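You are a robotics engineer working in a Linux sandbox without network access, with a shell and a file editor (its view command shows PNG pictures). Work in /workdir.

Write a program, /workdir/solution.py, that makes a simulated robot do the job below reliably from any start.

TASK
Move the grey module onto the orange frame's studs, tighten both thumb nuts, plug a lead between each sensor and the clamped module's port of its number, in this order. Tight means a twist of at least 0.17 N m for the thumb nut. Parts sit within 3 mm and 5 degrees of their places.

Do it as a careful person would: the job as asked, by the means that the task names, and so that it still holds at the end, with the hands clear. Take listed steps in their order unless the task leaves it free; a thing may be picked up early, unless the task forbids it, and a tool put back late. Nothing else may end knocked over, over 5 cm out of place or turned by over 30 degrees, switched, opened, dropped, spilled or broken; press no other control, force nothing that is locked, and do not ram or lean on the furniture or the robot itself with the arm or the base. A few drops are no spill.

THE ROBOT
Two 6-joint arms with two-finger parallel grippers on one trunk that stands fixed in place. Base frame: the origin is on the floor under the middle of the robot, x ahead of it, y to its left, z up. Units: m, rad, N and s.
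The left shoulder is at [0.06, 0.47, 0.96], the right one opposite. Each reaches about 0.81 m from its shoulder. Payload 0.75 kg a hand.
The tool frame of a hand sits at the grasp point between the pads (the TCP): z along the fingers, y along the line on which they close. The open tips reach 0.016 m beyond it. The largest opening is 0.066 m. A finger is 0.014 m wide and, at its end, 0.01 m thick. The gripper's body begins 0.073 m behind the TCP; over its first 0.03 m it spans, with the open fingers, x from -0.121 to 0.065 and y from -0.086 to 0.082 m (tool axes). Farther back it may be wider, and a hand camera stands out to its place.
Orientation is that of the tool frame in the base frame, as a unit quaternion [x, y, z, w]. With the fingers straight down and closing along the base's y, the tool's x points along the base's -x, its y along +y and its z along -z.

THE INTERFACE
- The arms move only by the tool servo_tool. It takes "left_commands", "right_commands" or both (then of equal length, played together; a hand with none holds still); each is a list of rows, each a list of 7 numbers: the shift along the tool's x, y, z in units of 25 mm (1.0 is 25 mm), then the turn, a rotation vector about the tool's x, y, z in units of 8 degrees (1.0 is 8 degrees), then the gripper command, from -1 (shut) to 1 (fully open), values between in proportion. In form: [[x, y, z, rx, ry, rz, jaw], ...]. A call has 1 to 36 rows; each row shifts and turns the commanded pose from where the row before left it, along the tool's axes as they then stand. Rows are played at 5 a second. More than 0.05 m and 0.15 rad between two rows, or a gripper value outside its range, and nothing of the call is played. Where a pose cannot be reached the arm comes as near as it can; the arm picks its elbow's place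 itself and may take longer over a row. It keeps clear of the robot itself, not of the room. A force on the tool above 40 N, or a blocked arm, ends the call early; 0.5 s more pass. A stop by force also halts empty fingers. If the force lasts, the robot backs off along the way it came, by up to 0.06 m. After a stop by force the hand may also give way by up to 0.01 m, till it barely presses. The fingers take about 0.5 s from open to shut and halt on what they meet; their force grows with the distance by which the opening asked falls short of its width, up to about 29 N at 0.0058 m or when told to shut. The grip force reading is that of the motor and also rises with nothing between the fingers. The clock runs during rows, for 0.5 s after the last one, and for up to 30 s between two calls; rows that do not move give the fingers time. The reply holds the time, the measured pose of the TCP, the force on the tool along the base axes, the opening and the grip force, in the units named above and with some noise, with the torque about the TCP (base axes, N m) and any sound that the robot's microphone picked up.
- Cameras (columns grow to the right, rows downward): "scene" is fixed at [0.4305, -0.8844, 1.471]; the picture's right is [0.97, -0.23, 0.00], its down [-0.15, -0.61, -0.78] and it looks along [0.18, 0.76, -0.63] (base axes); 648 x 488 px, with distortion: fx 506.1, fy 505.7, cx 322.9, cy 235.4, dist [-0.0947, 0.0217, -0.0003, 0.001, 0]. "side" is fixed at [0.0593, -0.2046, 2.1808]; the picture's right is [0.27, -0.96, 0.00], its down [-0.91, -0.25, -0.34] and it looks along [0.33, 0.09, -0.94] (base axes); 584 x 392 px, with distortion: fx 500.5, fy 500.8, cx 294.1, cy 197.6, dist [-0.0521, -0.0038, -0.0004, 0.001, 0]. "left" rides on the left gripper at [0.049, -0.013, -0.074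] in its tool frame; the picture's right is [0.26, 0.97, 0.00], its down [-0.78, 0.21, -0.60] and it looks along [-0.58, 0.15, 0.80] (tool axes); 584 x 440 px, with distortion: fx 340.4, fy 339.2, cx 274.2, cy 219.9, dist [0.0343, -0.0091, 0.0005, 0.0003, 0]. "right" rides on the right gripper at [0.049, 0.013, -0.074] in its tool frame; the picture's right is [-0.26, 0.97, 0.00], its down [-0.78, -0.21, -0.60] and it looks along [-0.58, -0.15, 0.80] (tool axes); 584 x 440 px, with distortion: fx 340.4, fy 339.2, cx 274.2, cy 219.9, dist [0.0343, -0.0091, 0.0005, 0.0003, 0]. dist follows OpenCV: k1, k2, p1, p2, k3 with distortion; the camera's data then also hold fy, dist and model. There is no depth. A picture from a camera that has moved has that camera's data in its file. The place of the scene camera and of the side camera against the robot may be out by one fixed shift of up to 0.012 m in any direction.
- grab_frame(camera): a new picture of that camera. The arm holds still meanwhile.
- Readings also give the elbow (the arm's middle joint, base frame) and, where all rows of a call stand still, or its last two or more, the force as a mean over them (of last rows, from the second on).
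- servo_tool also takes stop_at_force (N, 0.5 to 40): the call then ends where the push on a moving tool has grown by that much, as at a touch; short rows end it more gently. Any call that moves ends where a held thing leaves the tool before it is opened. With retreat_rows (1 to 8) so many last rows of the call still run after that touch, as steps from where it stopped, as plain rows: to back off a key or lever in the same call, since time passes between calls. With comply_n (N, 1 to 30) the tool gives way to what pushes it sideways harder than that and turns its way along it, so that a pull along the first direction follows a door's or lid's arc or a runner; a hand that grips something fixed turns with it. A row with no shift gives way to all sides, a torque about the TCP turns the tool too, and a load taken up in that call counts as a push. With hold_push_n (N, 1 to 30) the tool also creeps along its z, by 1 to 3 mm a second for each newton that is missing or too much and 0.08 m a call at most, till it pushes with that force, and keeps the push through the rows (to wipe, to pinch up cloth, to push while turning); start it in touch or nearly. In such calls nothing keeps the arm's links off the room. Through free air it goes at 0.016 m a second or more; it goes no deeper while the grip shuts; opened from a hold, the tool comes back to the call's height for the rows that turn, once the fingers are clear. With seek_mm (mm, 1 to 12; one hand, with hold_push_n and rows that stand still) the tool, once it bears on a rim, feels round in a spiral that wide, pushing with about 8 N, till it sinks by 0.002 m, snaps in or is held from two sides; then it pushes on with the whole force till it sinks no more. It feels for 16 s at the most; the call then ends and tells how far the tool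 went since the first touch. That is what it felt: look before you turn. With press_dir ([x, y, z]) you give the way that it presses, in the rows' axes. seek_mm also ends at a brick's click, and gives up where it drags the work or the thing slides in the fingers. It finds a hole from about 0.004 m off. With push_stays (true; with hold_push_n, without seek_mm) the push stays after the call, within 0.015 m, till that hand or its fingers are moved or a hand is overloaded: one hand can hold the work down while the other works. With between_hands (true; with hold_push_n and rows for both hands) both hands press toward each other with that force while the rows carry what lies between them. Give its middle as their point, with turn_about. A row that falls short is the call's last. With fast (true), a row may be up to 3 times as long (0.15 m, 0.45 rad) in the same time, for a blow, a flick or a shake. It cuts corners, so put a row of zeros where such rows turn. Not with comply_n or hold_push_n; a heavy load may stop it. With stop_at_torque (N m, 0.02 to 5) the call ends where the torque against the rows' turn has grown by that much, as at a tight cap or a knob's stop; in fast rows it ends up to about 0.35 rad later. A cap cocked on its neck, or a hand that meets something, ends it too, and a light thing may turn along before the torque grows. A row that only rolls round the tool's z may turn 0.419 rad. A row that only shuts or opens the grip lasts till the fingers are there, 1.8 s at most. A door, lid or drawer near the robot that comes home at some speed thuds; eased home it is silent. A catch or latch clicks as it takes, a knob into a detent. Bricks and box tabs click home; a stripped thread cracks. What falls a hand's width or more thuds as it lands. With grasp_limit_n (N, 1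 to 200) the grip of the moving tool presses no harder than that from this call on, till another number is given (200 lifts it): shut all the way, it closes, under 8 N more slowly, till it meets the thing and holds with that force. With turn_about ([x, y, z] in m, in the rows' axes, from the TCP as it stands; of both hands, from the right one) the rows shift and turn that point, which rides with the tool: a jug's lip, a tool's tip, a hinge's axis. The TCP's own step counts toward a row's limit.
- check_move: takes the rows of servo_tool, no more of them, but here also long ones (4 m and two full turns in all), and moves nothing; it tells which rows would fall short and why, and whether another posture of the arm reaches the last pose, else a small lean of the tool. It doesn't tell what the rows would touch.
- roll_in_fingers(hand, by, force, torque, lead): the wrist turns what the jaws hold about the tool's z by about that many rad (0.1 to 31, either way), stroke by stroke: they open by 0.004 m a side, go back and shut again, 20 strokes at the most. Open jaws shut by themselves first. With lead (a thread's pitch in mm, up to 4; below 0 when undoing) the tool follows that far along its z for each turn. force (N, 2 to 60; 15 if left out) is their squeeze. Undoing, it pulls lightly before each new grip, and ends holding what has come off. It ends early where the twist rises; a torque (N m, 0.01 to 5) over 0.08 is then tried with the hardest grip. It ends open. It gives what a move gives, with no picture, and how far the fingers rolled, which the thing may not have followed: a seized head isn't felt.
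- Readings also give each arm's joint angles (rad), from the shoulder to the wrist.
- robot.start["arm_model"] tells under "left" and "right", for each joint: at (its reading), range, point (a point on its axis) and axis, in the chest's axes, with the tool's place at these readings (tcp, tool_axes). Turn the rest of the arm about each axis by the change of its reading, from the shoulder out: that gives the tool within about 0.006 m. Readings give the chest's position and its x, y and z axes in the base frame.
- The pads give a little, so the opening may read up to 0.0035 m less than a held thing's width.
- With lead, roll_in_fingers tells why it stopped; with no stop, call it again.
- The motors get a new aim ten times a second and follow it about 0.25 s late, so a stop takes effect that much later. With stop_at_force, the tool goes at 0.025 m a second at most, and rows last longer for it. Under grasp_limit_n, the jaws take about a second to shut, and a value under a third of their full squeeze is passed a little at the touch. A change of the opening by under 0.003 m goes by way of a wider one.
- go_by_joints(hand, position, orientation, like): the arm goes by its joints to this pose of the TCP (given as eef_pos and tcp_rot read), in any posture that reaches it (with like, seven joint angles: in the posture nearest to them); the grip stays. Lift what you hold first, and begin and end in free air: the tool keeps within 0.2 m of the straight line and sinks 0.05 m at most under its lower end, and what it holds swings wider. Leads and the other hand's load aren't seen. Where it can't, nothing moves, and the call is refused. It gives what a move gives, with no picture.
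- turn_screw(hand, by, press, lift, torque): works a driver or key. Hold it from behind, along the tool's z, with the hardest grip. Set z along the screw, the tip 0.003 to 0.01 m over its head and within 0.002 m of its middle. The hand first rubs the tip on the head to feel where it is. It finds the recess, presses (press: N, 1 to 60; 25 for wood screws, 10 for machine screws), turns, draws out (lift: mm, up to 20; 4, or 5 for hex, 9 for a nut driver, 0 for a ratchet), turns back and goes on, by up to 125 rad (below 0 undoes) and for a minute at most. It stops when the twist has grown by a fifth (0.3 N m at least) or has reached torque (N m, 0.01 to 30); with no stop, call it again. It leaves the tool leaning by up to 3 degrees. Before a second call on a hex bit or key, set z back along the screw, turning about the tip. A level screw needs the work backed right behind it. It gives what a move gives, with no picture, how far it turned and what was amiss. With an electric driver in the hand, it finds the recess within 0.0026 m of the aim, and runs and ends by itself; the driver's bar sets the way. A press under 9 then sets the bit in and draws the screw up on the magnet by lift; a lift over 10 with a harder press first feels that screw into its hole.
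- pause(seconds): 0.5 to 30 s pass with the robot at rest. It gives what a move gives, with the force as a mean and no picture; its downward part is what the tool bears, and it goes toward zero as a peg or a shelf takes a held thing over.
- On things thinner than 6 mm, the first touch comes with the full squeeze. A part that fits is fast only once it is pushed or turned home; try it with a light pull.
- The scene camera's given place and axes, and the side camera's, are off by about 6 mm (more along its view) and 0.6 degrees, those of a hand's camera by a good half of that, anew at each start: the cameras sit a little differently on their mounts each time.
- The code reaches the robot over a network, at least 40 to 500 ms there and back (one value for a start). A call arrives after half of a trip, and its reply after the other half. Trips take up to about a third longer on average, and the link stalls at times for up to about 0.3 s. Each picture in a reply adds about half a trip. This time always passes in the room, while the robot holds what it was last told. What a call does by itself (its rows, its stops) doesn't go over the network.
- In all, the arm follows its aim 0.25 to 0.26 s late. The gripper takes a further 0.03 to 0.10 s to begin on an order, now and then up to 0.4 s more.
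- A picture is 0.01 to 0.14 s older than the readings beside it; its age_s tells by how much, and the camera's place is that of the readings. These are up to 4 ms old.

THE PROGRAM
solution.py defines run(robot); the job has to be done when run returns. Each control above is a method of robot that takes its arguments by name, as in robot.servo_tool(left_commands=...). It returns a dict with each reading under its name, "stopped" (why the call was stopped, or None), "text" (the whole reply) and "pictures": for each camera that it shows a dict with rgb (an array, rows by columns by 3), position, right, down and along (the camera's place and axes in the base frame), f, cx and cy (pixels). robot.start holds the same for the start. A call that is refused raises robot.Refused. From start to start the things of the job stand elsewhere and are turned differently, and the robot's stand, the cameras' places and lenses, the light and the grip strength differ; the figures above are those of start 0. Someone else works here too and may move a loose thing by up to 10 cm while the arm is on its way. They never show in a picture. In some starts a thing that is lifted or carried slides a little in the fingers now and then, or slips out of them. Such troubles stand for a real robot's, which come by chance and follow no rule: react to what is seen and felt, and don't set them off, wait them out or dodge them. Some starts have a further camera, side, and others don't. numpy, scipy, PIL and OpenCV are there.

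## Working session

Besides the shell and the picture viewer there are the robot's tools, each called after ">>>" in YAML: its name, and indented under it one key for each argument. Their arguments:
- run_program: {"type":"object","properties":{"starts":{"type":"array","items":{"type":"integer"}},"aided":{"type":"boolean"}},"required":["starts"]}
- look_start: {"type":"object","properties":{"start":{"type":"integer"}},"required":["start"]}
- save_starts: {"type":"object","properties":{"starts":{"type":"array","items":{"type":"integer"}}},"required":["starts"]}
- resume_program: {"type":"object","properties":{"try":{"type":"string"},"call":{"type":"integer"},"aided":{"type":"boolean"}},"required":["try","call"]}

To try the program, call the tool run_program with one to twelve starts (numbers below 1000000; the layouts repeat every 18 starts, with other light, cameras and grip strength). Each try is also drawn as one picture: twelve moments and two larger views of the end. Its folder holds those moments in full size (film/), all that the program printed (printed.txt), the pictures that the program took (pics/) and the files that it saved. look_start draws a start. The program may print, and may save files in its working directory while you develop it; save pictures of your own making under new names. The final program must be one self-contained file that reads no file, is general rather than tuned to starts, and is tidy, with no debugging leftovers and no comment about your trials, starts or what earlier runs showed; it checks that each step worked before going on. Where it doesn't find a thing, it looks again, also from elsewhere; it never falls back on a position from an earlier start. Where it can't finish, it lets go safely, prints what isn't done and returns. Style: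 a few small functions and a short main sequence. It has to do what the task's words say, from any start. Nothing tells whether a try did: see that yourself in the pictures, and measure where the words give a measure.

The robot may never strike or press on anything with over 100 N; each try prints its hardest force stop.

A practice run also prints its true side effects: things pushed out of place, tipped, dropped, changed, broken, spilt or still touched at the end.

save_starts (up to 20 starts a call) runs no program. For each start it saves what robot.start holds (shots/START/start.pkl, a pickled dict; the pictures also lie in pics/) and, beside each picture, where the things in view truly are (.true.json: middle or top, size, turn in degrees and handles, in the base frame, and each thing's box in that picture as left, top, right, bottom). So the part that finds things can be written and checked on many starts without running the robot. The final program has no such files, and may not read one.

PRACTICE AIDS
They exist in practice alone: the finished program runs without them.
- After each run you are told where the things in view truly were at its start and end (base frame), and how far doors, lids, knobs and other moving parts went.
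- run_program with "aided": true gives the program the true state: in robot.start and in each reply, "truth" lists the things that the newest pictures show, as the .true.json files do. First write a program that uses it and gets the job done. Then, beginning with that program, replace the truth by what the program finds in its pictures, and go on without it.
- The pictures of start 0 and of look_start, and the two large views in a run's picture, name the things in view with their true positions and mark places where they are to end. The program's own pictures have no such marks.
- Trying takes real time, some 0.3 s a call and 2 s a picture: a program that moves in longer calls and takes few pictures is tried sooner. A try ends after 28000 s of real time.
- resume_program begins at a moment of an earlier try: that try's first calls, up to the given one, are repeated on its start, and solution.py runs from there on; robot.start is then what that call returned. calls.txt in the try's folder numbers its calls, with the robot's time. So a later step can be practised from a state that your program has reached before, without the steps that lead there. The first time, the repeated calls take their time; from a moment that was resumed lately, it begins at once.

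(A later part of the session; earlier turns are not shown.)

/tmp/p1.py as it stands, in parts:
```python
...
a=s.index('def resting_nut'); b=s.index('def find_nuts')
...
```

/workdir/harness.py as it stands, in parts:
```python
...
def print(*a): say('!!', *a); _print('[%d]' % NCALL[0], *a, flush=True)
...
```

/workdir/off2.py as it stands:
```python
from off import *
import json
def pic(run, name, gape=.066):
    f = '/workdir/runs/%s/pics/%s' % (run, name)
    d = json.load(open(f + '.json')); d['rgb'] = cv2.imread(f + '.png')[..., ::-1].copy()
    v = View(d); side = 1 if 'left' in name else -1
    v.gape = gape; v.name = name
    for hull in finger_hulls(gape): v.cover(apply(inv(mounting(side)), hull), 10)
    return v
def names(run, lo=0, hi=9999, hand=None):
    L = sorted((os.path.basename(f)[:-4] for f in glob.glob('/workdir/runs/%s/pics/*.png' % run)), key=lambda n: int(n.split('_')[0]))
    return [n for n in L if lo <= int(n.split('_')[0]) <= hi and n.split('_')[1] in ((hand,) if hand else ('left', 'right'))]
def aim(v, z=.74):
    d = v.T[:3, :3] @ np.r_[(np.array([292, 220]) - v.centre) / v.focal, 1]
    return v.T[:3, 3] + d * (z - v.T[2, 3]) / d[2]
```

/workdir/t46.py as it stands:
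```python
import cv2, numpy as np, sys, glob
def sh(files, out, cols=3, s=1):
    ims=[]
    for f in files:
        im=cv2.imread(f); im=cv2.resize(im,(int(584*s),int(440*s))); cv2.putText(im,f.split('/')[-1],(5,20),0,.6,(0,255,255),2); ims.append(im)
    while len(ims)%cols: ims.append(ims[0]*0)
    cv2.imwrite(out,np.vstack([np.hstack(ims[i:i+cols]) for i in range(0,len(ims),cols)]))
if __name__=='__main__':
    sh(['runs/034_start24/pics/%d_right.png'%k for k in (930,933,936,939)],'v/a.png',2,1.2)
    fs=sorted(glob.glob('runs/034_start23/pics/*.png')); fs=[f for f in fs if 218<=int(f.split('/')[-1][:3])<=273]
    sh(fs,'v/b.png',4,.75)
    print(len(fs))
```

View /workdir/v/a.png

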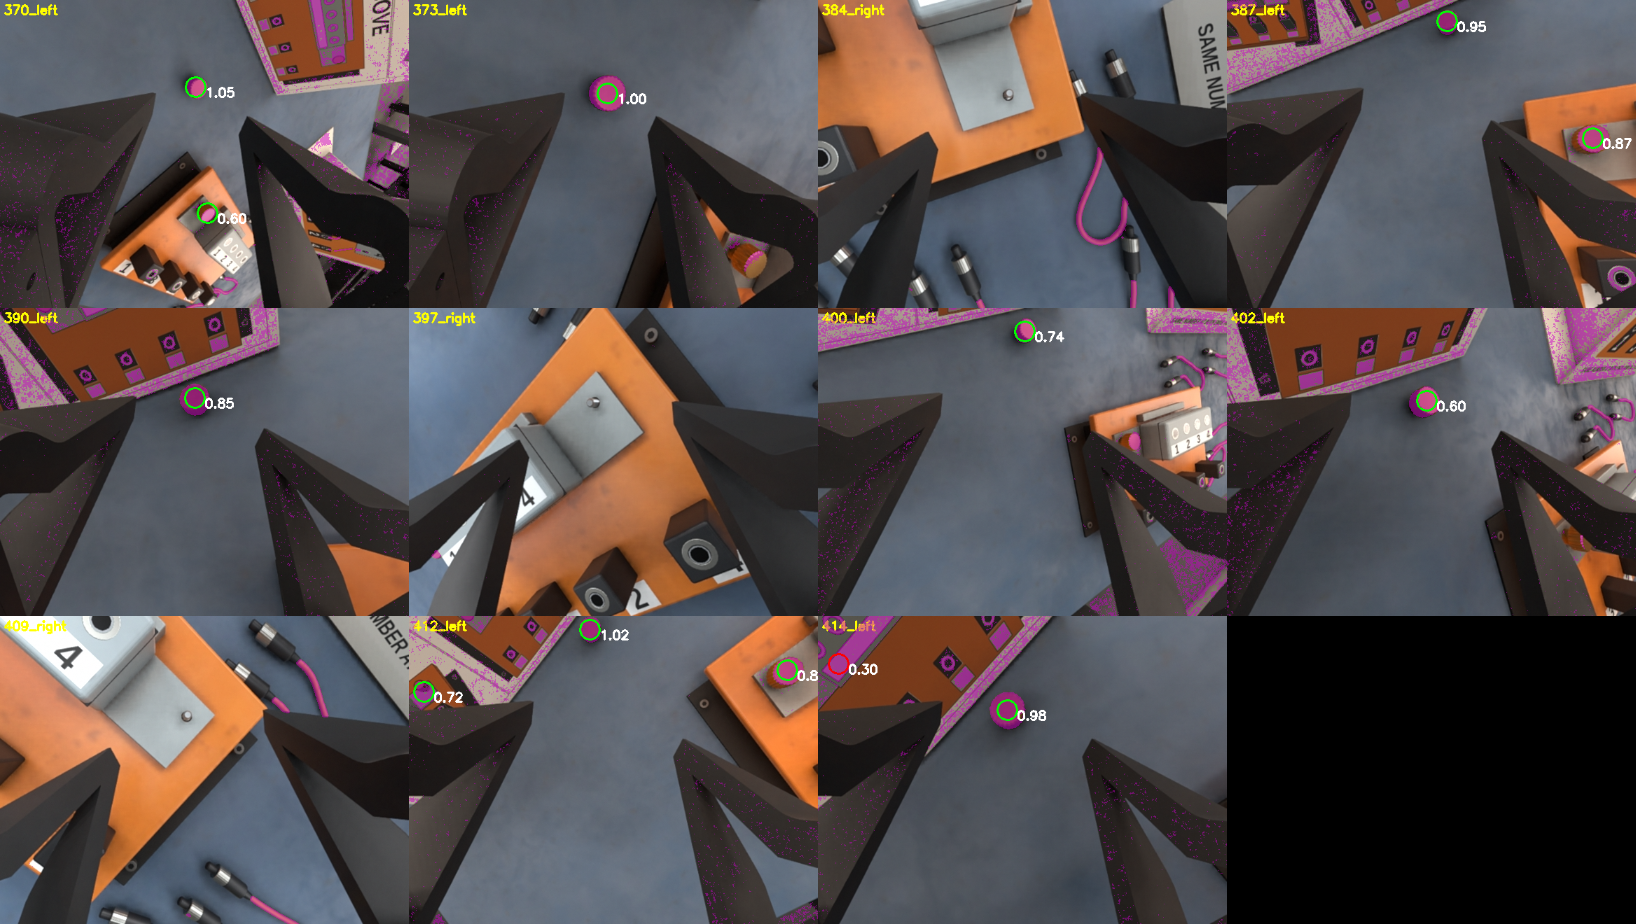

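```bash
cd /workdir && cat src/20_arm.py; cat t35.py mock.py
```

```text
# ---------------------------------------------------------------- the arms

SIDE = {'left': 1, 'right': -1}
UPPER_ARM, FOREARM, HAND, CROOK = np.hypot(.3, .06), .3, .1997, np.arctan2(.06, .3)
# The wrist is kept bent one way and the elbow off straight, where rows can be followed.
LOWEST = np.array([-2.9, -1.7, .47, -2.95, .24, -2.95])
HIGHEST = np.array([2.9, 1.215, 2.8, 2.95, 2.12, 2.95])
STIFFNESS = np.array([80., 240, 220, 55, 70, 25])
WIDEST = .066


def chain(shoulder, q):
    """Elbow, wrist, TCP and tool axes; q may hold many postures."""
    q = np.asarray(q)
    base = about(2, q[..., 0])
    elbow = shoulder + (base @ about(1, q[..., 1] + CROOK))[..., 2] * UPPER_ARM
    R = base @ about(1, q[..., 1] + q[..., 2])
    wrist = elbow + R[..., 2] * FOREARM
    R = R @ about(2, q[..., 3]) @ about(1, q[..., 4]) @ about(2, q[..., 5])
    return elbow, wrist, wrist + R[..., 2] * HAND, R


def solve_joints(shoulder, T):
    """Joint angles for one tool pose or many, as near as the arm's length allows."""
    x, y, z = np.moveaxis(T[..., :3, 3] - T[..., :3, 2] * HAND - shoulder, -1, 0)
    bend = np.arccos(np.clip((x * x + y * y + z * z - UPPER_ARM ** 2 - FOREARM ** 2) / (2 * UPPER_ARM * FOREARM), -1, 1))
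    lift = np.arctan2(np.hypot(x, y), z) - np.arctan2(FOREARM * np.sin(bend), UPPER_ARM + FOREARM * np.cos(bend))
    M = about(1, -lift - bend) @ about(2, -np.arctan2(y, x)) @ T[..., :3, :3]
    return np.stack([np.arctan2(y, x), lift - CROOK, bend + CROOK, np.arctan2(M[..., 1, 2], M[..., 0, 2]),
                     np.arccos(np.clip(M[..., 2, 2], -1, 1)), np.arctan2(M[..., 2, 1], -M[..., 2, 0])], -1)


def hand_balls(side, opening):
    """Balls (x, y, z, radius; tool axes) that cover the fingers, the gripper and its cameras."""
    balls = []
    for s in (1, -1):
        for x, y, z, r in ((2, 4, 10, 6), (1, 6, 0, 8), (5, 8, -13, 9), (-5, 8, -13, 9), (7, 12, -30, 12),
                           (-10, 12, -30, 12), (5, 18, -52, 20), (-10, 18, -52, 20)):
            balls.append((x, s * (opening / 2 / MM + y), z, r))
    balls += [(x, y, -93, 20) for x in (-12, 12) for y in (-66, -33, 0, 33, 66)]
    balls += [(47, y - 13 * side, z, 18) for y in (-12, 12) for z in (-91, -112)]
    balls += [(x, y, z, 24) for x, z in ((-50, -110), (-75, -100), (-97, -97), (-97, -125)) for y in (-10, 10)]
    balls += [(0, 0, z, 45) for z in (-130, -165, -200)]
    return np.array(balls) * MM


class Arm:
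    """One arm. Its poses are true ones: the readings corrected by the joints' measured offsets."""

    def __init__(self, robot, hand, room):
        self.robot, self.hand, self.room, self.side = robot, hand, room, SIDE[hand]
        self.shoulder = np.array(robot.start['chest position']) + [.06, .47 * self.side, 0]
        self.offsets, self.strain, self.lens = np.zeros(6), np.zeros(6), None
        self.opening, self.other = WIDEST, None
        self.note(robot.start)
        self.carry()
        room.put(('post', hand), pose(p=self.shoulder), (-.095, -.095, -.2), (.095, .095, .02))
        self.aim = self.reading - self.friction(self.reading)[0]

    def note(self, reply):
        mirror = np.array([-self.side, 1, 1, -self.side, 1, -self.side])
        self.reading = np.delete(reply[self.hand + '_joint angles'], 2) * mirror
        self.rounding = reply[self.hand + '_eef_pos'] - self.tool_at(self.reading)[:3, 3]
        self.width, self.time = reply[self.hand + '_gripper_width'], reply['time']
        self.force = np.array(reply[self.hand + '_force'])

    def tool_at(self, q):
        return pose(*chain(self.shoulder, q)[:1:-1])

    def joints_for(self, T):
        return solve_joints(self.shoulder, np.asarray(T))

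    @property
    def joints(self):
        return self.reading + self.offsets

    @property
    def pose(self):
        return shifted(self.tool_at(self.joints), self.rounding)

    def slack(self, q):
        """How far a posture is from the joints' limits; the elbow needs more room than the others."""
        return np.minimum((q - self.offsets - LOWEST) * [1, 1, .5, 1, 1, 1], HIGHEST - q + self.offsets).min(-1)

    def jacobian(self, q, point):
        """How a point of the tool shifts, and the tool turns, with each joint."""
        at = pose(p=point)
        return np.array([gap(self.tool_at(q + 1e-5 * e) @ at, self.tool_at(q) @ at) for e in np.eye(6)]).T / 1e-5

    def friction(self, q):
        """How far each joint sags under its aim, and half the band in which it sticks."""
        reach = norm((self.tool_at(q)[:3, 3] - self.shoulder)[:2])
        return (np.array([0, 2.71 * reach - .23, .46, 0, .2, 0]) * DEG,
                np.array([.22, .36 + .7 * reach, .5, .15, .14, .3]) * DEG)

    # -- keeping clear

    def balls(self, q, opening=None):
        """Centres and radii of the balls that cover the arm in these postures: as it is, or empty with this opening."""
        elbow, wrist, tcp, R = chain(self.shoulder, np.atleast_2d(q))
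        hand = np.vstack([hand_balls(self.side, self.width), self.load]) if opening is None else hand_balls(self.side, opening)
        links = [elbow + (wrist - elbow) * t for t in np.linspace(0, .85, 6)]
        centres = np.concatenate([tcp[:, None] + hand[:, :3] @ R.swapaxes(1, 2), np.stack(links, 1)], 1)
        return centres, np.r_[hand[:, 3], [.045] * len(links)]

    def clearance(self, q, opening=None, alone=False):
        """Least distance to the things in the room and to the other arm, for each posture."""
        centres, radii = self.balls(q, opening)
        free = (self.room.distance(centres) - radii).min(1)
        if alone:
            return free
        others, sizes = self.other.balls(self.other.joints)
        apart = norm(centres[:, :, None] - others[0], axis=-1) - radii[:, None] - sizes
        return np.minimum(free, apart.min((1, 2)))

    def leeway(self, q):
        """For each posture, the clearance and the distance to the leads' arches."""
        centres, radii = self.balls(q)
        return np.c_[self.clearance(q), (self.room.arch_distance(centres) - radii).min(1)]

    def descent_costs(self, poses, opening):
        """For each pose, what it costs the open hand to come down to it; infinite where it cannot."""
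        qs = np.array([self.joints_for(shifted(poses, lift * Z)) for lift in (.004, .025, .05)])
        slack, free = self.slack(qs).min(0), np.zeros(len(poses))
        fine = (slack > .04) & (np.abs(qs[0] - qs[2]).max(1) < .8)
        free[fine] = np.min([self.clearance(q[fine], opening, True) for q in qs], 0)
        return np.where(free > .002, 4 * np.maximum(.25 - slack, 0) + 100 * np.maximum(.005 - free, 0), np.inf)

    def route(self, goal, margin=.025):
        """Postures that lead to the goal with room to spare, over a stop between if need be."""
        start, rng = self.joints, np.random.default_rng(0)
        ends = np.minimum(self.leeway([start, goal]) - (2 * MM, 8 * MM), margin)

        def passable(a, b):
            qs = np.linspace(a, b, 3 + int(np.abs(b - a).max() / .05))
            away = [norm(self.balls(qs)[0] - self.balls(end)[0], axis=2).max(1)[:, None] for end in (start, goal)]
            needed = np.minimum(margin, np.minimum(ends[0] + .15 * away[0], ends[1] + .15 * away[1]))
            return (self.leeway(qs) >= needed - 1e-6).all()

        def raised(q, lift, back):
            T = self.tool_at(q)
            return self.joints_for(shifted(T, lift * Z + back * unit((self.shoulder - T[:3, 3]) * [1, 1, 0])))

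        options = [[]] + [[raised(start, h, b), raised(goal, h, b)] for h in (.04, .09, .16) for b in (0, .06)]
        options += [[raised(start, *rng.uniform(0, .2, 2)),
                     raised(start + rng.uniform(size=6) * (goal - start), *rng.uniform([.05, 0], [.3, .25])),
                     raised(goal, *rng.uniform(0, .2, 2))] for _ in range(60)]
        for stops in options:
            stops = [start, *(np.clip(q, LOWEST + self.offsets, HIGHEST + self.offsets) for q in stops), goal]
            if all(passable(a, b) for a, b in zip(stops, stops[1:])):
                return stops[1:]
        raise Trouble('the %s arm finds no free way' % self.hand)

    # -- moving

    def call(self, name, **arguments):
        reply = getattr(self.robot, name)(**arguments)
        self.note(reply)
        self.other.note(reply)
        self.room.hear(reply)
        return reply

    def rows_to(self, aims):
        """Rows that take the commanded pose through these aims (joint angles as read)."""
        rows, jaw = [], float(np.clip(2 * self.opening / WIDEST - 1, -1, 1))
        for aim in aims:
            step = gap(self.tool_at(aim), self.tool_at(self.aim))
            for q in np.linspace(self.aim, aim, 2 + int(max(norm(step[:3]) / .045, norm(step[3:]) / .135)))[1:]:
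                D = inv(self.tool_at(self.aim)) @ self.tool_at(q)
                rows.append(np.r_[D[:3, 3] / .025, rotvec(D[:3, :3]) / (8 * DEG), jaw].round(5).tolist())
                self.aim = q
        return rows

    def play(self, aims, **options):
        rows = self.rows_to(aims)
        for first in range(0, len(rows), 36):
            reply = self.call('servo_tool', **{self.hand + '_commands': rows[first:first + 36]}, **options)
            reply['short'] = bool(reply['stopped']) or 'out of reach' in reply['text']
            if reply['short']:
                self.aim, self.strain = self.reading - self.friction(self.reading)[0], np.zeros(6)
                break
        for arm in (self, self.other):
            if arm.width < arm.held - min(.004, arm.held / 2):
                arm.carry()
                self.room.falls.append(arm.pose[:3, 3])
                raise Trouble('a part slipped out of the %s hand' % arm.hand)
        return reply

    def follow(self, stops, pace=1., push=None, **options):
        """Runs through these postures, with each moving joint aimed past its friction.

        With push (a point of the tool, force and torque) the soft joints are strained so that it bears on so."""
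        path = [self.joints]
        for q in stops:
            step, swing = gap(self.tool_at(q), self.tool_at(path[-1])), np.abs(q - path[-1])
            rows = max(norm(step[:3]) / .03, swing[:3].sum() / .08, swing[3:].sum() / .12) / pace
            path += list(np.linspace(path[-1], q, 2 + int(rows))[1:])
        lead, aims = self.aim - self.strain - self.reading + self.friction(self.reading)[0], []
        for before, q in zip(path, path[1:]):
            sag, band = self.friction(q)
            lead = np.clip(lead * (q != before) + 12 * (q - before), -band, band)
            self.strain = self.jacobian(q, push[0]).T @ np.r_[push[1], push[2]] / STIFFNESS if push else np.zeros(6)
            aims.append(q - self.offsets - sag + lead + self.strain)
        reply = self.play(aims, **options)
        if not push and not reply['short']:
            trust = 1 if len(path) > 3 else .6
            self.aim = self.aim + trust * (self.reading - self.friction(self.reading)[0] + lead - self.aim)
        return reply

    def grip(self, opening, **options):
        if opening:
            self.carry()
        self.opening = opening
        return self.play([self.aim], **options)

    def carry(self, balls=np.zeros((0, 4)), grip=np.eye(4)):
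        """Notes what the hand holds, as balls in the part's axes; `grip` is the tool's pose in those axes."""
        self.load, self.held = np.c_[apply(inv(grip), balls[:, :3]), balls[:, 3]], self.width * (len(balls) > 0)
        self.hold, self.taken_at = grip, self.pose

    def insist(self, stops, what, **options):
        reply = self.follow(stops, **options)
        if reply['short']:
            raise Trouble('the %s arm was held up on its way %s' % (self.hand, what))

    def move(self, T, pace=1.):
        """Goes to a pose round whatever is in the way."""
        goal = self.joints_for(T)
        if self.follow(self.route(goal), pace)['short']:
            self.insist(self.route(goal), 'to a pose', pace=pace / 2)

    def straight(self, T, start=None):
        """Postures along the straight line to a pose."""
        start = self.pose if start is None else start
        step = gap(T, start)
        count = 1 + int(max(norm(step[:3]) / .015, norm(step[3:]) / .06))
        return np.array([self.joints_for(nudged(start, step * k / count)) for k in range(1, count + 1)])

    def slide(self, T, pace=.5, **options):
        """Goes straight to a pose."""
        stops = self.straight(T)
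        if np.abs(np.diff(np.vstack([self.joints, stops]), axis=0)).max() > .7:
            raise Trouble('the %s wrist cannot follow a straight line' % self.hand)
        return self.follow(stops, pace, **options)

    def settle(self, T, point=(0, 0, 0), within=1.2 * MM, tries=6):
        """Works a point of the tool onto its place; each joint that is near enough is left alone."""
        for _ in range(tries):
            now = self.pose
            miss, askew = apply(T, point) - apply(now, point), norm(gap(T, now)[3:]) > .8 * DEG
            if norm(miss) < within and not askew:
                break
            step = self.joints_for(T if askew else shifted(now, miss)) - self.joints_for(now)
            if not askew:
                J = self.jacobian(self.joints, point)[:3, :3]
                step[:3], step[3:] = np.linalg.solve(J.T @ J + 1e-3 * np.eye(3), J.T @ miss), 0
                step[:3] *= norm(J, axis=0) * np.abs(step[:3]) > within / 2
            self.follow([self.joints + step])
        if norm(apply(T, point) - apply(self.pose, point)) > within * 1.5: say('UNSETTLED', self.hand, (apply(T, point) - apply(self.pose, point)) * 1000, within, tries)  #DEV
        return norm(apply(T, point) - apply(self.pose, point))

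    def press(self, T, point, force, torque=(0, 0, 0), pace=.25, **options):
        """Aims at a pose in contact; each joint that is near enough is left alone."""
        stops = self.straight(T)
        idle = (norm(self.jacobian(self.joints, point)[:3], axis=0) + .1) * np.abs(stops - self.joints).max(0) < .5 * MM
        stops[:, idle] = self.joints[idle]
        return self.follow(stops, pace, (point, force, torque), **options)
"""nut planner dry run"""
from t8 import *
import off, sys, time
G=off.__dict__; G['say']=lambda *a: None
rng=np.random.default_rng(1)
for s in eval(sys.argv[1]):
    job=mk(s,(.005,0,0)); place_module(job.room,job.room.frame@SEAT)
    for trial in range(12):
        taker=job.arms[trial%2]; foot=stud_foot(job,taker)
        lengths = {tilt: len(stroke(taker, foot, tilt)) for tilt in NUT_TILTS}
        tilts = sorted((tilt for tilt in NUT_TILTS if lengths[tilt] > 6), key=lengths.get, reverse=True)
        while True:
            p=job.room.frame[:3,3]+[rng.uniform(-.17,.16),rng.uniform(-.25,.3),0]
            p[2]=job.room.frame[2,3] if (np.abs(p-job.room.frame[:3,3])[:2]<PLATE).all() else job.room.table
            tilt=rng.choice([0,55,90,180]); R=about(2,rng.uniform(0,7))@about(1,tilt*DEG)
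            nut=pose(R,p+rest_height(R)*Z-NUT_HEAD*R[:,2])
            if job.room.solid(head(nut)+.008*Z,'nut')>.013: break
        out=[s,taker.hand,((p-job.room.frame[:3,3])*1000).round(),tilt]; t0=time.process_time()
        for k in range(5):
            place_nuts(job,[nut])
            if nut_approach(job,taker,tilts) is not None: out.append('OK'); break
            place_nuts(job,[])
            rests=nut_rests(job,taker,nut); moves = [move for arm in job.arms for move in nut_moves(arm, nut, *rests)]
            if not moves: out.append('STUCK'); break
            cost,arm,a,b=min(moves,key=lambda m:m[0]); held=inv(a)@nut
            nut=b@pose(axes_along(held[:3, 2] * [1, 0, 1], Y), head(held)) @ pose(p=-NUT_HEAD * Z)
            out.append('%s %.1f %s->%d y%.2f'%(arm.hand[0],cost,[round(between(T[:3, 2], -Z) / DEG * np.sign(1e-9 - T[2, 0])) for T in (a,b)],round(between(nut[:3,2],Z)/DEG),nut[1,3]))
        print(*out,'%.1fs'%(time.process_time()-t0))
"""kinematic dry run of the lead flow with ideal perception"""
from t8 import *
import off, sys
G=off.__dict__; TAG=['']; REC={}; VERB=len(sys.argv)>2
G['tag']=lambda t: TAG.__setitem__(0,t); G['film']=lambda j:0; G['say']=lambda *a: VERB and print('   ',*a); G['look']=lambda a:None; G['plug_truth']=lambda T:0
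def play(self,aims,**o):
    for aim in aims:
        self.aim=aim
    if self.opening: self.width=self.opening
    elif self.width>.02: self.width=.003 if self.hand=='left' else .0133
    return dict(short=False,stopped=None,text='click')
def follow(self,stops,pace=1.,push=None,**o):
    path=[self.joints]
    for q in stops: path+=list(np.linspace(path[-1],q,2+int(np.abs(q-path[-1]).max()/.05))[1:])
    path=np.array(path); r=REC.setdefault((TAG[0],self.hand),[9,9,9]); load,self.load=self.load,self.load[:0]
    others,sizes=self.other.balls(self.other.joints); c,rad=self.balls(path)
    r[0]=min(r[0],self.slack(path).min()); r[1]=min(r[1],self.clearance(path,alone=True).min()); r[2]=min(r[2],(norm(c[:,:,None]-others[0],axis=-1)-rad[:,None]-sizes).min()); self.load=load
    D=norm(c[:,:,None]-others[0],axis=-1)-rad[:,None]-sizes; k,i,j=np.unravel_index(D.argmin(),D.shape)
    if VERB and len(sys.argv[2])>1:
        T=self.tool_at(path[-1]); f=self.room.frame[:3,3]
        print('      ',TAG[0],self.hand,'to',((T[:3,3]-f)*1000).round(),'az %d tilt %d'%(heading(T[:3,2])/DEG,between(T[:3,2],-Z)/DEG),'q',path[-1].round(2),'slack %.2f room %d'%(self.slack(path).min(),self.clearance(path,self.width,True).min()*1000),'' if D.min()>.02 else ('near %d at %d/%d'%(D.min()*1000,k+1,len(path)),(apply(inv(self.tool_at(path[k])),c[k,i])*1000).round(),(apply(inv(self.other.pose),others[0][j])*1000).round()))
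    self.reading=path[-1]; self.rounding=0*Z
    return dict(short=False,stopped=None,text='click')
def fi(arm,measure,rim,attempt): arm.slide(measure()[0]); arm.room.sounds.append('snap'); return np.zeros(3)
G['feel_in']=fi
Arm.play=play; Arm.follow=follow; Arm.call=lambda *a,**k:None
G['find_hanging']=lambda arm,plug,half: plug; _G=G; G['held_plug']=lambda arm,grip: grip
def layout(s):
    job=mk(s,(.005,0,0)); place_module(job.room,job.room.frame@SEAT)
    for a in job.arms: job.room.put(('stud',a.hand),pose(p=stud_foot(job,a)),*NUT_BOX); park(a)
    T=truth(s); P=[]
    for t in T:
        if t['name']=='sensor lead':
            Q=[]
            for p in sorted((np.array(p['centre']) for p in T if p['name']=='lead plug'),key=lambda p:min(norm(p-c) for c in t['corners'] if c[2]>.7455))[:2]:
                c=min(t['corners'],key=lambda c:norm(p-c)); a=unit((c-p)*[1,1,0]); Q.append(pose(axes_along(a,Z),p-.027*a+[.005,0,-.001]))
            P.append(Q)
    return job,sorted(P,key=lambda q:q[0][0,3])
class F: share=1; support=99
def piv(view,guess,cov): f=F(); f.T=guess; return f
G['plug_in_view']=piv
AZ=[]; _pi=G['plug_in']
def pi(job,s): AZ.append(round(azimuth_of(job.right.pose)/DEG)); _pi(job,s)
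G['plug_in']=pi
if __name__=='__main__':
  for s in eval(sys.argv[1]):
    job,P=layout(s)
    for n,k in enumerate((0,2,1,3)):
        REC.clear()
        def loc(job):
            place_plugs(job,P[n]); c=[(g[0],p,g[1]) for p in P[n] if (g:=lying_grip(job,p))[0]<np.inf]
            if not c:
                print('   (no grip: staged)'); p=pose(axes_along(-Y,Z),job.room.frame[:3,3]+(-.03,-.24,-.035)); g=lying_grip(job,p); c=[(g[0],p,g[1])]
            return min(c,key=lambda c:c[0])[1:]
        G['locate_lead']=loc
        try: fit_lead(job,apply(job.room.frame,SENSORS[k]),apply(job.room.frame@SEAT,PORTS[n])); err=''
        except Trouble as e:
            err='FAIL %s %s'%(TAG[0],e)
            for a in job.arms: a.carry(); a.grip(.04); a.reading=a.joints_for(pose(leaning(0,0),a.shoulder+[.24,-.06*a.side,.08]))
        print('%2d'%s,n+1,AZ[-2:],' '.join('%s/%s(%.2f %d %d)'%(t,h[0],r[0],r[1]*1000,min(r[2]*1000,99)) for (t,h),r in REC.items() if VERB or r[0]<.06 or (r[1]<.006 and t!='pick') or r[2]<.015),err)
```

```bash
cd /workdir && python3 - <<'E'
from off2 import *
run='034_start24'
calls=[l.split() for l in open('runs/%s/calls.txt'%run)]
g=[c for c in calls if c[-1]=='grab_frame']
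N=names(run,1)
print(len(g),len(N))
for c,n in zip(g,N):
    if 1100<float(c[1])<1750:
        v=pic(run,n); print(c[0],c[1],n,v.T[:3,3].round(3),v.T[:3,2])
E
cat src/67_pass.py
```

```text
146 146
388 1113.0 437_right [ 0.6  -0.21  0.89] [-0.6   0.03 -0.8 ]
395 1141.3 445_right [ 0.6  -0.21  0.89] [-0.59  0.02 -0.8 ]
400 1155.0 450_right [ 0.6  -0.21  0.88] [-0.6   0.02 -0.8 ]
409 1170.8 459_right [ 0.32 -0.38  0.95] [ 0.21  0.4  -0.9 ]
414 1182.5 464_right [ 0.39 -0.32  0.86] [-0.11 -0.58 -0.81]
425 1223.7 476_left [0.41 0.1  1.13] [-0.1  -0.52 -0.85]
427 1227.0 478_left [0.41 0.1  1.13] [-0.1  -0.52 -0.85]
429 1230.4 480_left [0.41 0.08 1.08] [-0.1  -0.52 -0.85]
453 1280.2 505_right [ 0.34 -0.25  0.96] [0.31 0.92 0.24]
455 1283.5 507_right [ 0.35 -0.25  0.96] [0.31 0.92 0.24]
457 1288.5 509_right [ 0.36 -0.18  0.96] [0.32 0.92 0.24]
459 1291.8 511_right [ 0.36 -0.18  0.96] [0.32 0.92 0.24]
463 1299.3 515_right [ 0.38 -0.14  0.93] [0.31 0.89 0.34]
471 1318.8 523_right [ 0.4  -0.07  0.86] [0.46 0.86 0.19]
493 1367.6 546_right [ 0.17 -0.1   0.94] [0.93 0.28 0.22]
495 1371.7 548_right [ 0.23 -0.08  0.94] [0.93 0.28 0.22]
499 1377.7 552_right [ 0.27 -0.06  0.92] [0.94 0.28 0.19]
510 1409.7 564_right [ 0.46 -0.07  0.87] [0.98 0.11 0.16]
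526 1435.4 580_right [ 0.42 -0.42  0.94] [-0.32  0.26 -0.91]
530 1442.5 584_right [ 0.48 -0.35  0.86] [-0.22 -0.55 -0.81]
542 1475.5 596_left [0.41 0.1  1.13] [-0.1  -0.52 -0.85]
544 1478.8 599_left [0.41 0.1  1.13] [-0.1  -0.52 -0.85]
546 1482.9 601_left [0.41 0.05 1.1 ] [-0.1  -0.52 -0.85]
564 1535.3 619_right [ 0.34 -0.24  1.  ] [0.27 0.93 0.23]
566 1538.5 621_right [ 0.34 -0.24  1.  ] [0.27 0.93 0.23]
568 1543.6 623_right [ 0.36 -0.18  1.  ] [0.28 0.93 0.24]
572 1550.8 627_right [ 0.37 -0.14  0.98] [0.28 0.91 0.3 ]
580 1567.0 636_right [ 0.4  -0.22  0.86] [0.54 0.83 0.14]
600 1600.8 656_right [ 0.32 -0.38  0.94] [0.27 0.93 0.24]
602 1604.7 658_right [ 0.33 -0.32  0.94] [0.27 0.93 0.24]
606 1609.9 662_right [ 0.33 -0.28  0.93] [0.27 0.94 0.19]
617 1647.7 674_right [ 0.54 -0.17  0.86] [0.11 0.95 0.29]
627 1655.7 684_right [ 0.54 -0.17  0.85] [0.11 0.96 0.27]
645 1684.2 702_right [ 0.32 -0.38  0.94] [ 0.2   0.39 -0.9 ]
647 1693.6 704_right [ 0.49 -0.39  0.96] [ 0.07 -0.17 -0.98]
653 1701.8 710_right [ 0.51 -0.33  0.86] [-0.06 -0.58 -0.81]
663 1732.1 721_left [0.41 0.1  1.13] [-0.11 -0.51 -0.85]
665 1738.9 723_left [0.41 0.1  1.13] [-0.1  -0.51 -0.85]
667 1742.1 725_left [0.41 0.1  1.13] [-0.1  -0.51 -0.85]
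669 1746.2 727_left [0.42 0.06 1.08] [-0.1  -0.52 -0.85]


# ---------------------------------------------------------------- passing a lead from hand to hand

PLUG_TILT, CATCH_OPENING, RISE = 68 * DEG, .05, .13
ORBIT = np.array([[0, -.12, .14], [.085, -.085, .14]])


def plug_grip(azimuth):
    """Pose of the tool that holds an upright plug, from the plug's tip."""
    R = leaning(azimuth, PLUG_TILT)
    return pose(R, HOLD * Z - R @ [.0027, 0, .006])


def cable_grip(azimuth):
    """Pose of the tool that pinches the cable over an upright plug, from the plug's tip."""
    R = leaning(azimuth, PLUG_TILT, np.pi)
    return pose(R, (PLUG + STUB) * Z - R @ [.0027, 0, .003])


def along(arm, length):
    """The point so far from the tip of the plug that a hand holds, or that hangs under its pinch."""
    return apply(arm.pose @ inv(arm.hold), length * Z)


def path_cost(arm, qs, opening=None, margin=.012, alone=False):
    """What a row of postures costs in room and ease; infinite if it can't be followed."""
    slack, turn = arm.slack(qs).min(), np.abs(np.diff(qs, axis=0)).max(initial=0)
    free = arm.clearance(qs[::-2], opening, alone).min() if slack > 0 and turn < .5 else -1
    return 6 * max(.25 - slack, 0) + turn + 60 * max(margin - free, 0) if free > 0 else np.inf


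def course_costs(arm, courses, *options):
    """The costs of courses, each of poses joined by straight lines."""
    return np.array([path_cost(arm, np.vstack([arm.joints_for(course[0]), *map(arm.straight, course[1:], course)]), *options)
                     for course in courses])


def onward_costs(arm, courses, sequels, costs, most):
    """For each course, the least cost of a sequel that begins near the posture in which it ends."""
    ends, starts = (np.array([arm.joints_for(course[k]) for course in some]) for some, k in ((courses, -1), (sequels, 0)))
    change = (np.abs(ends[:, None] - starts) * [1, 1, 1, 1, 1, .5]).max(2)
    return np.where(change < most, costs + .5 * change, np.inf).min(1)


def cheapest(choices, costs):
    say('course', np.argmin(costs), np.round(costs, 1) if len(costs) < 16 else round(min(costs), 2))  #DEV
    if not np.isfinite(min(costs)):
        raise Trouble('no posture suits the lead')
    return choices[np.argmin(costs)]


def passing_spot(job):
    """A place in front of the sensors where both hands reach the tip of a hanging plug."""
    x, y, z = job.room.frame[:3, 3]
    return np.array([min(x - .1, .42), np.clip(y, -.04, .02), z + .18])


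def hanging_end(root, way, length):
    """Where the tip of a plug comes to hang from this length of cable, which leaves a point in the given way."""
    bend = DROOP * (1 + way[2])
    return root + bend * way * [1, 1, 0] / max(norm(way[:2]), .3) - (length - bend + PLUG) * Z


def taut_courses(arm, root):
    """Courses that draw the cable of a held plug straight down from a point, the plug in line, and their costs.

    Each begins with the cable slack, and the plug farther out to the side."""
    courses, costs = [], []
    for turn, lean in itertools.product(np.arange(-60, 61, 12) * DEG, np.array([14, 26, 38]) * DEG):
        axes = about(2, heading(root - arm.shoulder) + turn) @ about(1, lean)
        R = axes @ axes_along(arm.hold[2, :3], Z).T
        boot = pose(R, root - R @ apply(inv(arm.hold), PLUG * Z))
        courses.append([shifted(boot, -.125 * level(axes[:, 2]) - (RISE - .02) * Z),
                        *(shifted(boot, (STUB - CABLE + slack) * axes[:, 2]) for slack in (.055, -.02))])
        costs.append(2 * lean + .2 * abs(turn))
    return courses, course_costs(arm, courses, None, .02, True) + costs


def high_root(job):
    """Where the left hand pinches a lead that hangs from it to the passing spot."""
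    return passing_spot(job) + (PLUG + STUB + RISE) * Z


def hold_up(job):
    """Lifts a lead by the plug in the right hand till the other one hangs at the passing spot."""
    arm, tip, courses, costs = job.right, passing_spot(job), [], []
    for turn, tilt, roll in itertools.product((0, 20, -20, 40, -40), (60, 75), (0, 45, -45, 90, -90, 135, -135, 180)):
        R = leaning(heading(tip - arm.shoulder) + turn * DEG, tilt * DEG, roll * DEG)
        root, way = R @ apply(inv(arm.hold), PLUG * Z), R @ arm.hold[2, :3]
        high = pose(R, tip - hanging_end(root, way, CABLE))
        courses.append([high, shifted(high, -.06 * Z - .05 * level(R[:, 2]))])
        costs.append(2 * max(way[2], 0) - level(R[:, 2]) @ way + .005 * abs(turn))
    costs = costs + course_costs(arm, courses) + onward_costs(arm, courses, *taut_courses(arm, high_root(job)), 1.5)
    high = arm.joints_for(cheapest(courses, costs)[0])
    raise_lead(job, arm)
    arm.insist([np.r_[arm.joints[0], high[1:]], high], 'with a lead', pace=.5)


def turn_down(job):
    """The right hand brings its plug down beside the left one, tip first; then the left one rises."""
    left, right = job.arms
    root = along(left, PLUG + STUB)
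    right.slide(shifted(right.pose, -.06 * Z - .05 * level(right.pose[:3, 2])))
    courses, costs = taut_courses(right, high_root(job))
    paths = [np.linspace(right.joints, right.joints_for(course[0]), 16) for course in courses]
    for k, qs in enumerate(paths):
        span = norm(chain(right.shoulder, qs)[2] - root, axis=1)
        costs[k] += path_cost(right, qs, None, .03) + 50 * max(span.max() - max(span[0], .18), 0)
    right.insist(cheapest(paths, costs)[-1:], 'with a lead', pace=.6)
    left.slide(shifted(left.pose, high_root(job) - root))


def let_hang(job):
    """The right hand draws the kinks out of the cable over its plug, and lets go; gives where the tip comes to hang."""
    left, right = job.arms
    root = along(left, PLUG + STUB)
    courses, costs = taut_courses(right, root)
    courses = [[right.pose, *course[1:]] for course in courses]
    _, slack, taut = cheapest(courses, costs + course_costs(right, courses) + [norm(gap(c[0], c[1])) for c in courses])
    way = unit(slack[:3, 3] - taut[:3, 3])
    right.slide(slack)
    bear_down(right, taut, apply(inv(right.hold), PLUG * Z), (2,), step=.007, up=way)
    length = norm(along(right, PLUG) - root)
    say('taut', round(length * 1000), 'lean', round(between(way, Z) / DEG), 'alpha', round(between(right.hold[2, :3], -Z) / DEG), right.hold[2, 0].round(1)); film(job)  #DEV
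    right.press(right.pose, (0, 0, 0), 0 * Z)
    right.grip(CATCH_OPENING)
    right.slide(shifted(right.pose, -.05 * right.pose[:3, 2]))
    return root - .025 * level(way) - (length + PLUG - .012) * Z


def find_hanging(arm, plug, half):
    """Pose of a plug that hangs near a guessed one, once it has stopped swinging; or None."""
    misses = 0
    for _ in range(8):
        view = look(arm)
        fit, before = find_free_plug(view, apply(plug, PLUG * Z), half), plug
        say('hanging', arm.hand, fit and (int(fit.support), round(fit.share, 2), (middle(fit.T) - middle(plug)) * 1000, fit.T[:3, 2], plug_truth(fit.T)))  #DEV
        plug, misses = (fit.T, misses) if fit else (plug, misses + 1)
        moved, sight = middle(plug) - middle(before), unit(middle(plug) - view.T[:3, 3])
        if fit and norm(moved - .5 * sight * (moved @ sight)) < max(.006, half / 6):
            return plug
        if misses == 2:
            break
        arm.call('pause', seconds=1.3)
    return None


def approach(arm, grip, tip):
    """Two poses from which to look at a hanging plug, and that of the grip on it."""
    return [eyeing(arm, grip[:3, :3], tip + .04 * Z, distance) for distance in (.19, .135)] + [shifted(grip, tip)]


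def sight_hanging(arm, course, tip):
    """Comes up to a hanging plug along a course laid out for its likely tip; gives its pose."""
    arm.grip(CATCH_OPENING)
    arm.room.put(('hanging',), pose(p=tip), (-.01, -.01, 0), (.01, .01, .12))
    try:
        arm.move(course[0])
    finally:
        arm.room.clear('hanging')
    for rise in (0, .07, -.045):
        higher = shifted(course[0], rise * Z)
        if rise and course_costs(arm, [[arm.pose, higher]])[0] < np.inf:
            arm.slide(higher)
        if (plug := find_hanging(arm, pose(p=tip + rise * Z), .06)) is not None:
            arm.slide(shifted(course[1], middle(plug) - tip - HOLD * Z))
            if (plug := find_hanging(arm, plug, .025)) is not None:
                return plug
    raise Trouble('the %s camera does not see the plug hang still' % arm.hand)


def catch(arm, course, tip, length):
    """Shuts a hand on a hanging lead, so far from its plug's tip; gives the grip."""
    plug = sight_hanging(arm, course, tip)
    point = apply(plug, min(length, PLUG) * Z) + max(length - PLUG, 0) * unit(plug[:3, 2] + Z)
    grip, across = shifted(course[2], -tip - length * Z), course[2][:3, 1]
    lean = across * (np.cross(Z, plug[:3, 2]) @ across) * (length < PLUG)
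    poses = [pose(rot(share * lean), point) @ grip for share in (1, .7, .4, 0)]
    courses = [[arm.pose, shifted(T, -.04 * level(T[:3, 2])), T] for T in poses]
    _, before, T = cheapest(courses, course_costs(arm, courses, CATCH_OPENING, .004) + 8 * norm(lean) * np.arange(4))
    arm.slide(before)
    arm.slide(T)
    arm.settle(T, within=2 * MM, tries=3)
    arm.grip(0., grasp_limit_n=200)
    say('caught', arm.hand, arm.width)  #DEV
    return inv(pose(axes_along(Z + np.cross(lean, Z)), point) @ pose(p=-length * Z)) @ arm.pose


def escort_spots(sensor):
    """Where the tip of the second plug dangles while the first goes into a sensor, then where it may be taken."""
    return [sensor + (-.06, .1, .085)] + [sensor + .105 * about(2, a * DEG)[:, 0] + .08 * Z for a in range(165, 226, 15)]


def pinch_cable(job, sensor):
    """The left hand takes the cable just over the plug that hangs at the passing spot."""
    arm, tip = job.left, passing_spot(job)
    grips = [cable_grip(heading(tip - arm.shoulder) + turn * DEG) for turn in range(-50, 51, 10)]
    courses = [approach(arm, G, tip) + [shifted(G, spot) for spot in (tip + RISE * Z, *escort_spots(sensor)[:2])] for G in grips]
    costs = [2 * between(level(G[:3, 2]), -Y) for G in grips]
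    grip = catch(arm, cheapest(courses, course_costs(arm, courses, CATCH_OPENING, .012, True) + costs), tip, PLUG + STUB)
    if not .0012 < arm.width < .007:
        raise Trouble('the left hand missed the cable')
    arm.carry(CABLE_BALLS, grip)


def catch_courses(job, tip, socket, anchor, alone):
    """Courses of the right hand to a hanging plug that suit the socket, and their costs.

    The cable, where it leads to a plug at the anchor, should lead away from the hand."""
    arm = job.right
    courses = [approach(arm, plug_grip(heading(tip - arm.shoulder) + turn * DEG), tip) for turn in range(-60, 61, 10)]
    ways = np.array([level(course[-1][:3, 2]) for course in courses])
    costs = course_costs(arm, courses, CATCH_OPENING, .012, alone) + onward_costs(arm, courses, *ways_in(job, plug_grip(0), socket), 1)
    return courses, costs + .3 * np.arccos(ways @ -level(job.left.pose[:3, 2])) + 20 * ways @ (tip - anchor)


def take_hanging(job, tip, socket, anchor):
    """The right hand takes the plug that hangs from the left one."""
    own_plug(job.right, catch(job.right, cheapest(*catch_courses(job, tip, socket, anchor, False)), tip, HOLD))


def own_plug(arm, grip):
    """Checks that a hand has shut on a plug, and notes how it holds it."""
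    if abs(arm.width - 2 * PLUG_RADIUS) > .003:
        raise Trouble('the right hand missed the plug')
    arm.carry(PLUG_BALLS, held_plug(arm, grip))


def held_plug(arm, grip):
    """The grip on a plug as the hand's own camera shows it."""
    held = inv(grip)
    axes, centre = axes_along(held[:3, 2] * [1, 0, 1], Y), middle(held) * [1, 0, 1]
    shifts = np.array([pose(p=(0, y, z - HOLD)) for y in np.arange(-6, 7) * 1.5 * MM for z in np.arange(-6, 7) * 1.5 * MM])
    guesses = [arm.pose @ pose(about(1, pitch) @ axes, centre) @ shifts for pitch in np.arange(-40, 41, 5) * DEG]
    covariance = carried(spread([.004, .0007, .004], [.015, .15, .015]), arm.pose, apply(arm.pose, held[:3, 3]))
    fit = max(fit_plugs(look(arm), guesses, covariance, 8), key=lambda fit: fit.support)
    say('held plug', (middle(inv(arm.pose) @ fit.T) - centre) * 1000, 'alpha', round(between(fit.T[:3, 2], -arm.pose[:3, 2]) / DEG), int(fit.support), round(fit.share, 2), arm.width, plug_truth(fit.T))  #DEV
    if fit.share < .5:
        raise Trouble('the right camera does not make out the plug in its hand')
    return inv(fit.T) @ arm.pose
```

```bash
cd /workdir && awk '$1>=469 && $1<=526' runs/034_start24/calls.txt | awk '{printf "%s:%s%s ",$1,$2,($4=="servo_tool"?"":"("$4")")}'; echo; python3 - <<'E'
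from t46 import sh
sh(['runs/034_start24/pics/%s_right.png'%k for k in (523,546,552,564,619,656,674,684)],'v/a.png',4,.8)
E
grep -h "^.*push " runs/033_start*/say.txt | awk '{print}' | head -40; head -5 runs/033_start0/say.txt; grep -rhi "heard" runs/0*/say.txt runs/0*/printed.txt 2>/dev/null | sed 's/.*heard/heard/' | cut -c1-80 | sort | uniq -c | sort -rn | head
```

```text
469:1316.5 470:1318.7 471:1318.8(grab_frame) 472:1320.4 473:1321.2 474:1322.0 475:1322.8 476:1323.6 477:1324.4 478:1325.2 479:1326.0 480:1326.9 481:1327.9 482:1328.7 483:1330.5 484:1333.2 485:1336.6 486:1340.0 487:1342.4 488:1350.4 489:1358.3 490:1364.8 491:1365.8 492:1367.5 493:1367.6(grab_frame) 494:1371.7 495:1371.7(grab_frame) 496:1374.1 497:1376.6 498:1377.6 499:1377.7(grab_frame) 500:1379.0 501:1380.0 502:1382.4 503:1385.5 504:1392.0 505:1395.4 506:1397.8 507:1402.6 508:1404.6 509:1409.6 510:1409.7(grab_frame) 511:1411.5 512:1412.2 513:1413.1 514:1413.9 515:1414.7 516:1415.5 517:1416.3 518:1417.1 519:1418.0 520:1418.8 521:1420.3 522:1422.7 523:1425.9 524:1427.7 525:1435.3 526:1435.4(grab_frame) 
[604 1973s] push 8 [0.21 1.17 0.66] [-4.4 -4.8 12.1]
[643 2062s] push 8 [0.22 0.68 3.09] [ 1.2  0.2 11.8]
[644 2063s] push 11 [-0.1   0.67 -1.35] [ 4.9  3.9 12. ]
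[720 2248s] push 8 [-0.19  1.14  3.45] [ 0.2  1.4 13.3]
[721 2250s] push 11 [-0.3   0.62 -0.51] [-0.8  2.1 10.3]
[760 2344s] push 8 [0.3  0.63 2.37] [-4.2 -5.7 13.5]
[761 2345s] push 11 [ 0.14  0.43 -1.98] [ 4.5  2.6 13.2]
[846 2577s] push 8 [-0.1   1.51  0.61] [ 3.4  2.5 10.2]
[899 2699s] push 8 [0.2  0.93 2.23] [-8.4 -4.2 12.7]
[900 2700s] push 11 [ 0.31  0.64 -2.06] [-5.7 -1.8 11.7]
[981 2894s] push 8 [ 0.21  1.27 -0.78] [-3.1  0.1 10.4]
[1020 2990s] push 8 [-0.37 -0.05  2.4 ] [-4.4 -3.2 10.9]
[1021 2991s] push 11 [-0.21 -0.26 -2.4 ] [ 1.  -0.7 11.8]
[362 962s] push 8 [0.54 0.57 1.65] [ 0.3 -2.4 11.5]
[400 1034s] push 8 [1.01 0.52 0.56] [-4.3 -5.4 12.7]
[476 1184s] push 8 [0.22 0.48 3.87] [-0.8 -1.6 14.2]
[477 1184s] push 11 [0.1  0.19 0.16] [ 2.3  3.2 11. ]
[593 1448s] push 8 [0.21 0.74 0.95] [-2.5 -4.5 11.7]
[638 1553s] push 8 [-0.76  0.81  3.19] [-6.1 -4.9 13.6]
[639 1554s] push 11 [-0.43  0.72 -0.57] [ 4.4  3.5 10.6]
[726 1731s] push 8 [0.37 0.69 1.23] [ 1.4  2.7 11.3]
[766 1823s] push 8 [-0.5   0.45  2.72] [-2.9 -2.7 13.4]
[767 1824s] push 11 [-0.74  0.53 -0.91] [ 3.2  1.4 14.5]
[845 1986s] push 8 [-0.48  0.57  0.33] [-3.7 -3.5 12.9]
[885 2069s] push 8 [-0.95  0.72 -1.04] [ 1.  -0.3 10.4]
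[644 1716s] push 8 [0.96 0.1  0.69] [ 1.7  1.6 11.5]
[693 1809s] push 8 [ 0.99 -0.05  1.04] [ 3.6  4.1 10. ]
[694 1810s] push 11 [ 0.44 -0.96 -0.88] [6.8 4.4 6.8]
[785 1975s] push 8 [0.48 0.17 0.01] [-3.3 -3.2 11.5]
[827 2063s] push 8 [ 2.27 -0.06  4.45] [-6.  -5.  15.8]
[828 2064s] push 11 [1.81 0.23 3.65] [ 7.3  2.8 15.1]
[829 2064s] push 15 [ 1.28 -0.57 -0.87] [ 8.4  3.1 18.2]
[912 2246s] push 8 [ 0.16 -0.18  1.65] [-1.7 -3.  10.7]
[955 2346s] push 8 [ 0.84 -0.58 -0.11] [-1.5  1.  11.5]
[552 1748s] push 8 [0.84 1.12 3.52] [-4.6 -8.7 13.2]
[553 1749s] push 11 [ 0.22  0.62 -0.69] [ 3.6  7.2 11.5]
[605 1844s] push 8 [0.24 0.91 3.43] [-1.9 -3.2 11.6]
[606 1845s] push 11 [-0.38  0.72 -1.58] [ 0.1 -1.3 10.2]
[685 2023s] push 8 [0.7 0.2 1.9] [-5.3 -3.1  9.6]
[686 2024s] push 11 [ 0.55 -0.44 -0.15] [ 7.7  6.7 11.6]
[0 0s] -- survey
[43 174s] labels [0, 2, 1, 3] [0.96 0.92 0.94 0.91]
[43 174s] -- module
[47 187s] module at [509.38 273.11 743.14] miss [-73.8 328.7 -40.6  -0.1   0.1   8.1] [array([513., 278., 763.])]
[60 227s] anchor [-0.7 -1.5 -1.6 -0.3  0.1 -0.1] 191
    182 heard: snap
     16 heard: pop
      7 heard: thud, thud
      6 heard: thud
      2 heard: thud, thud, thud
```

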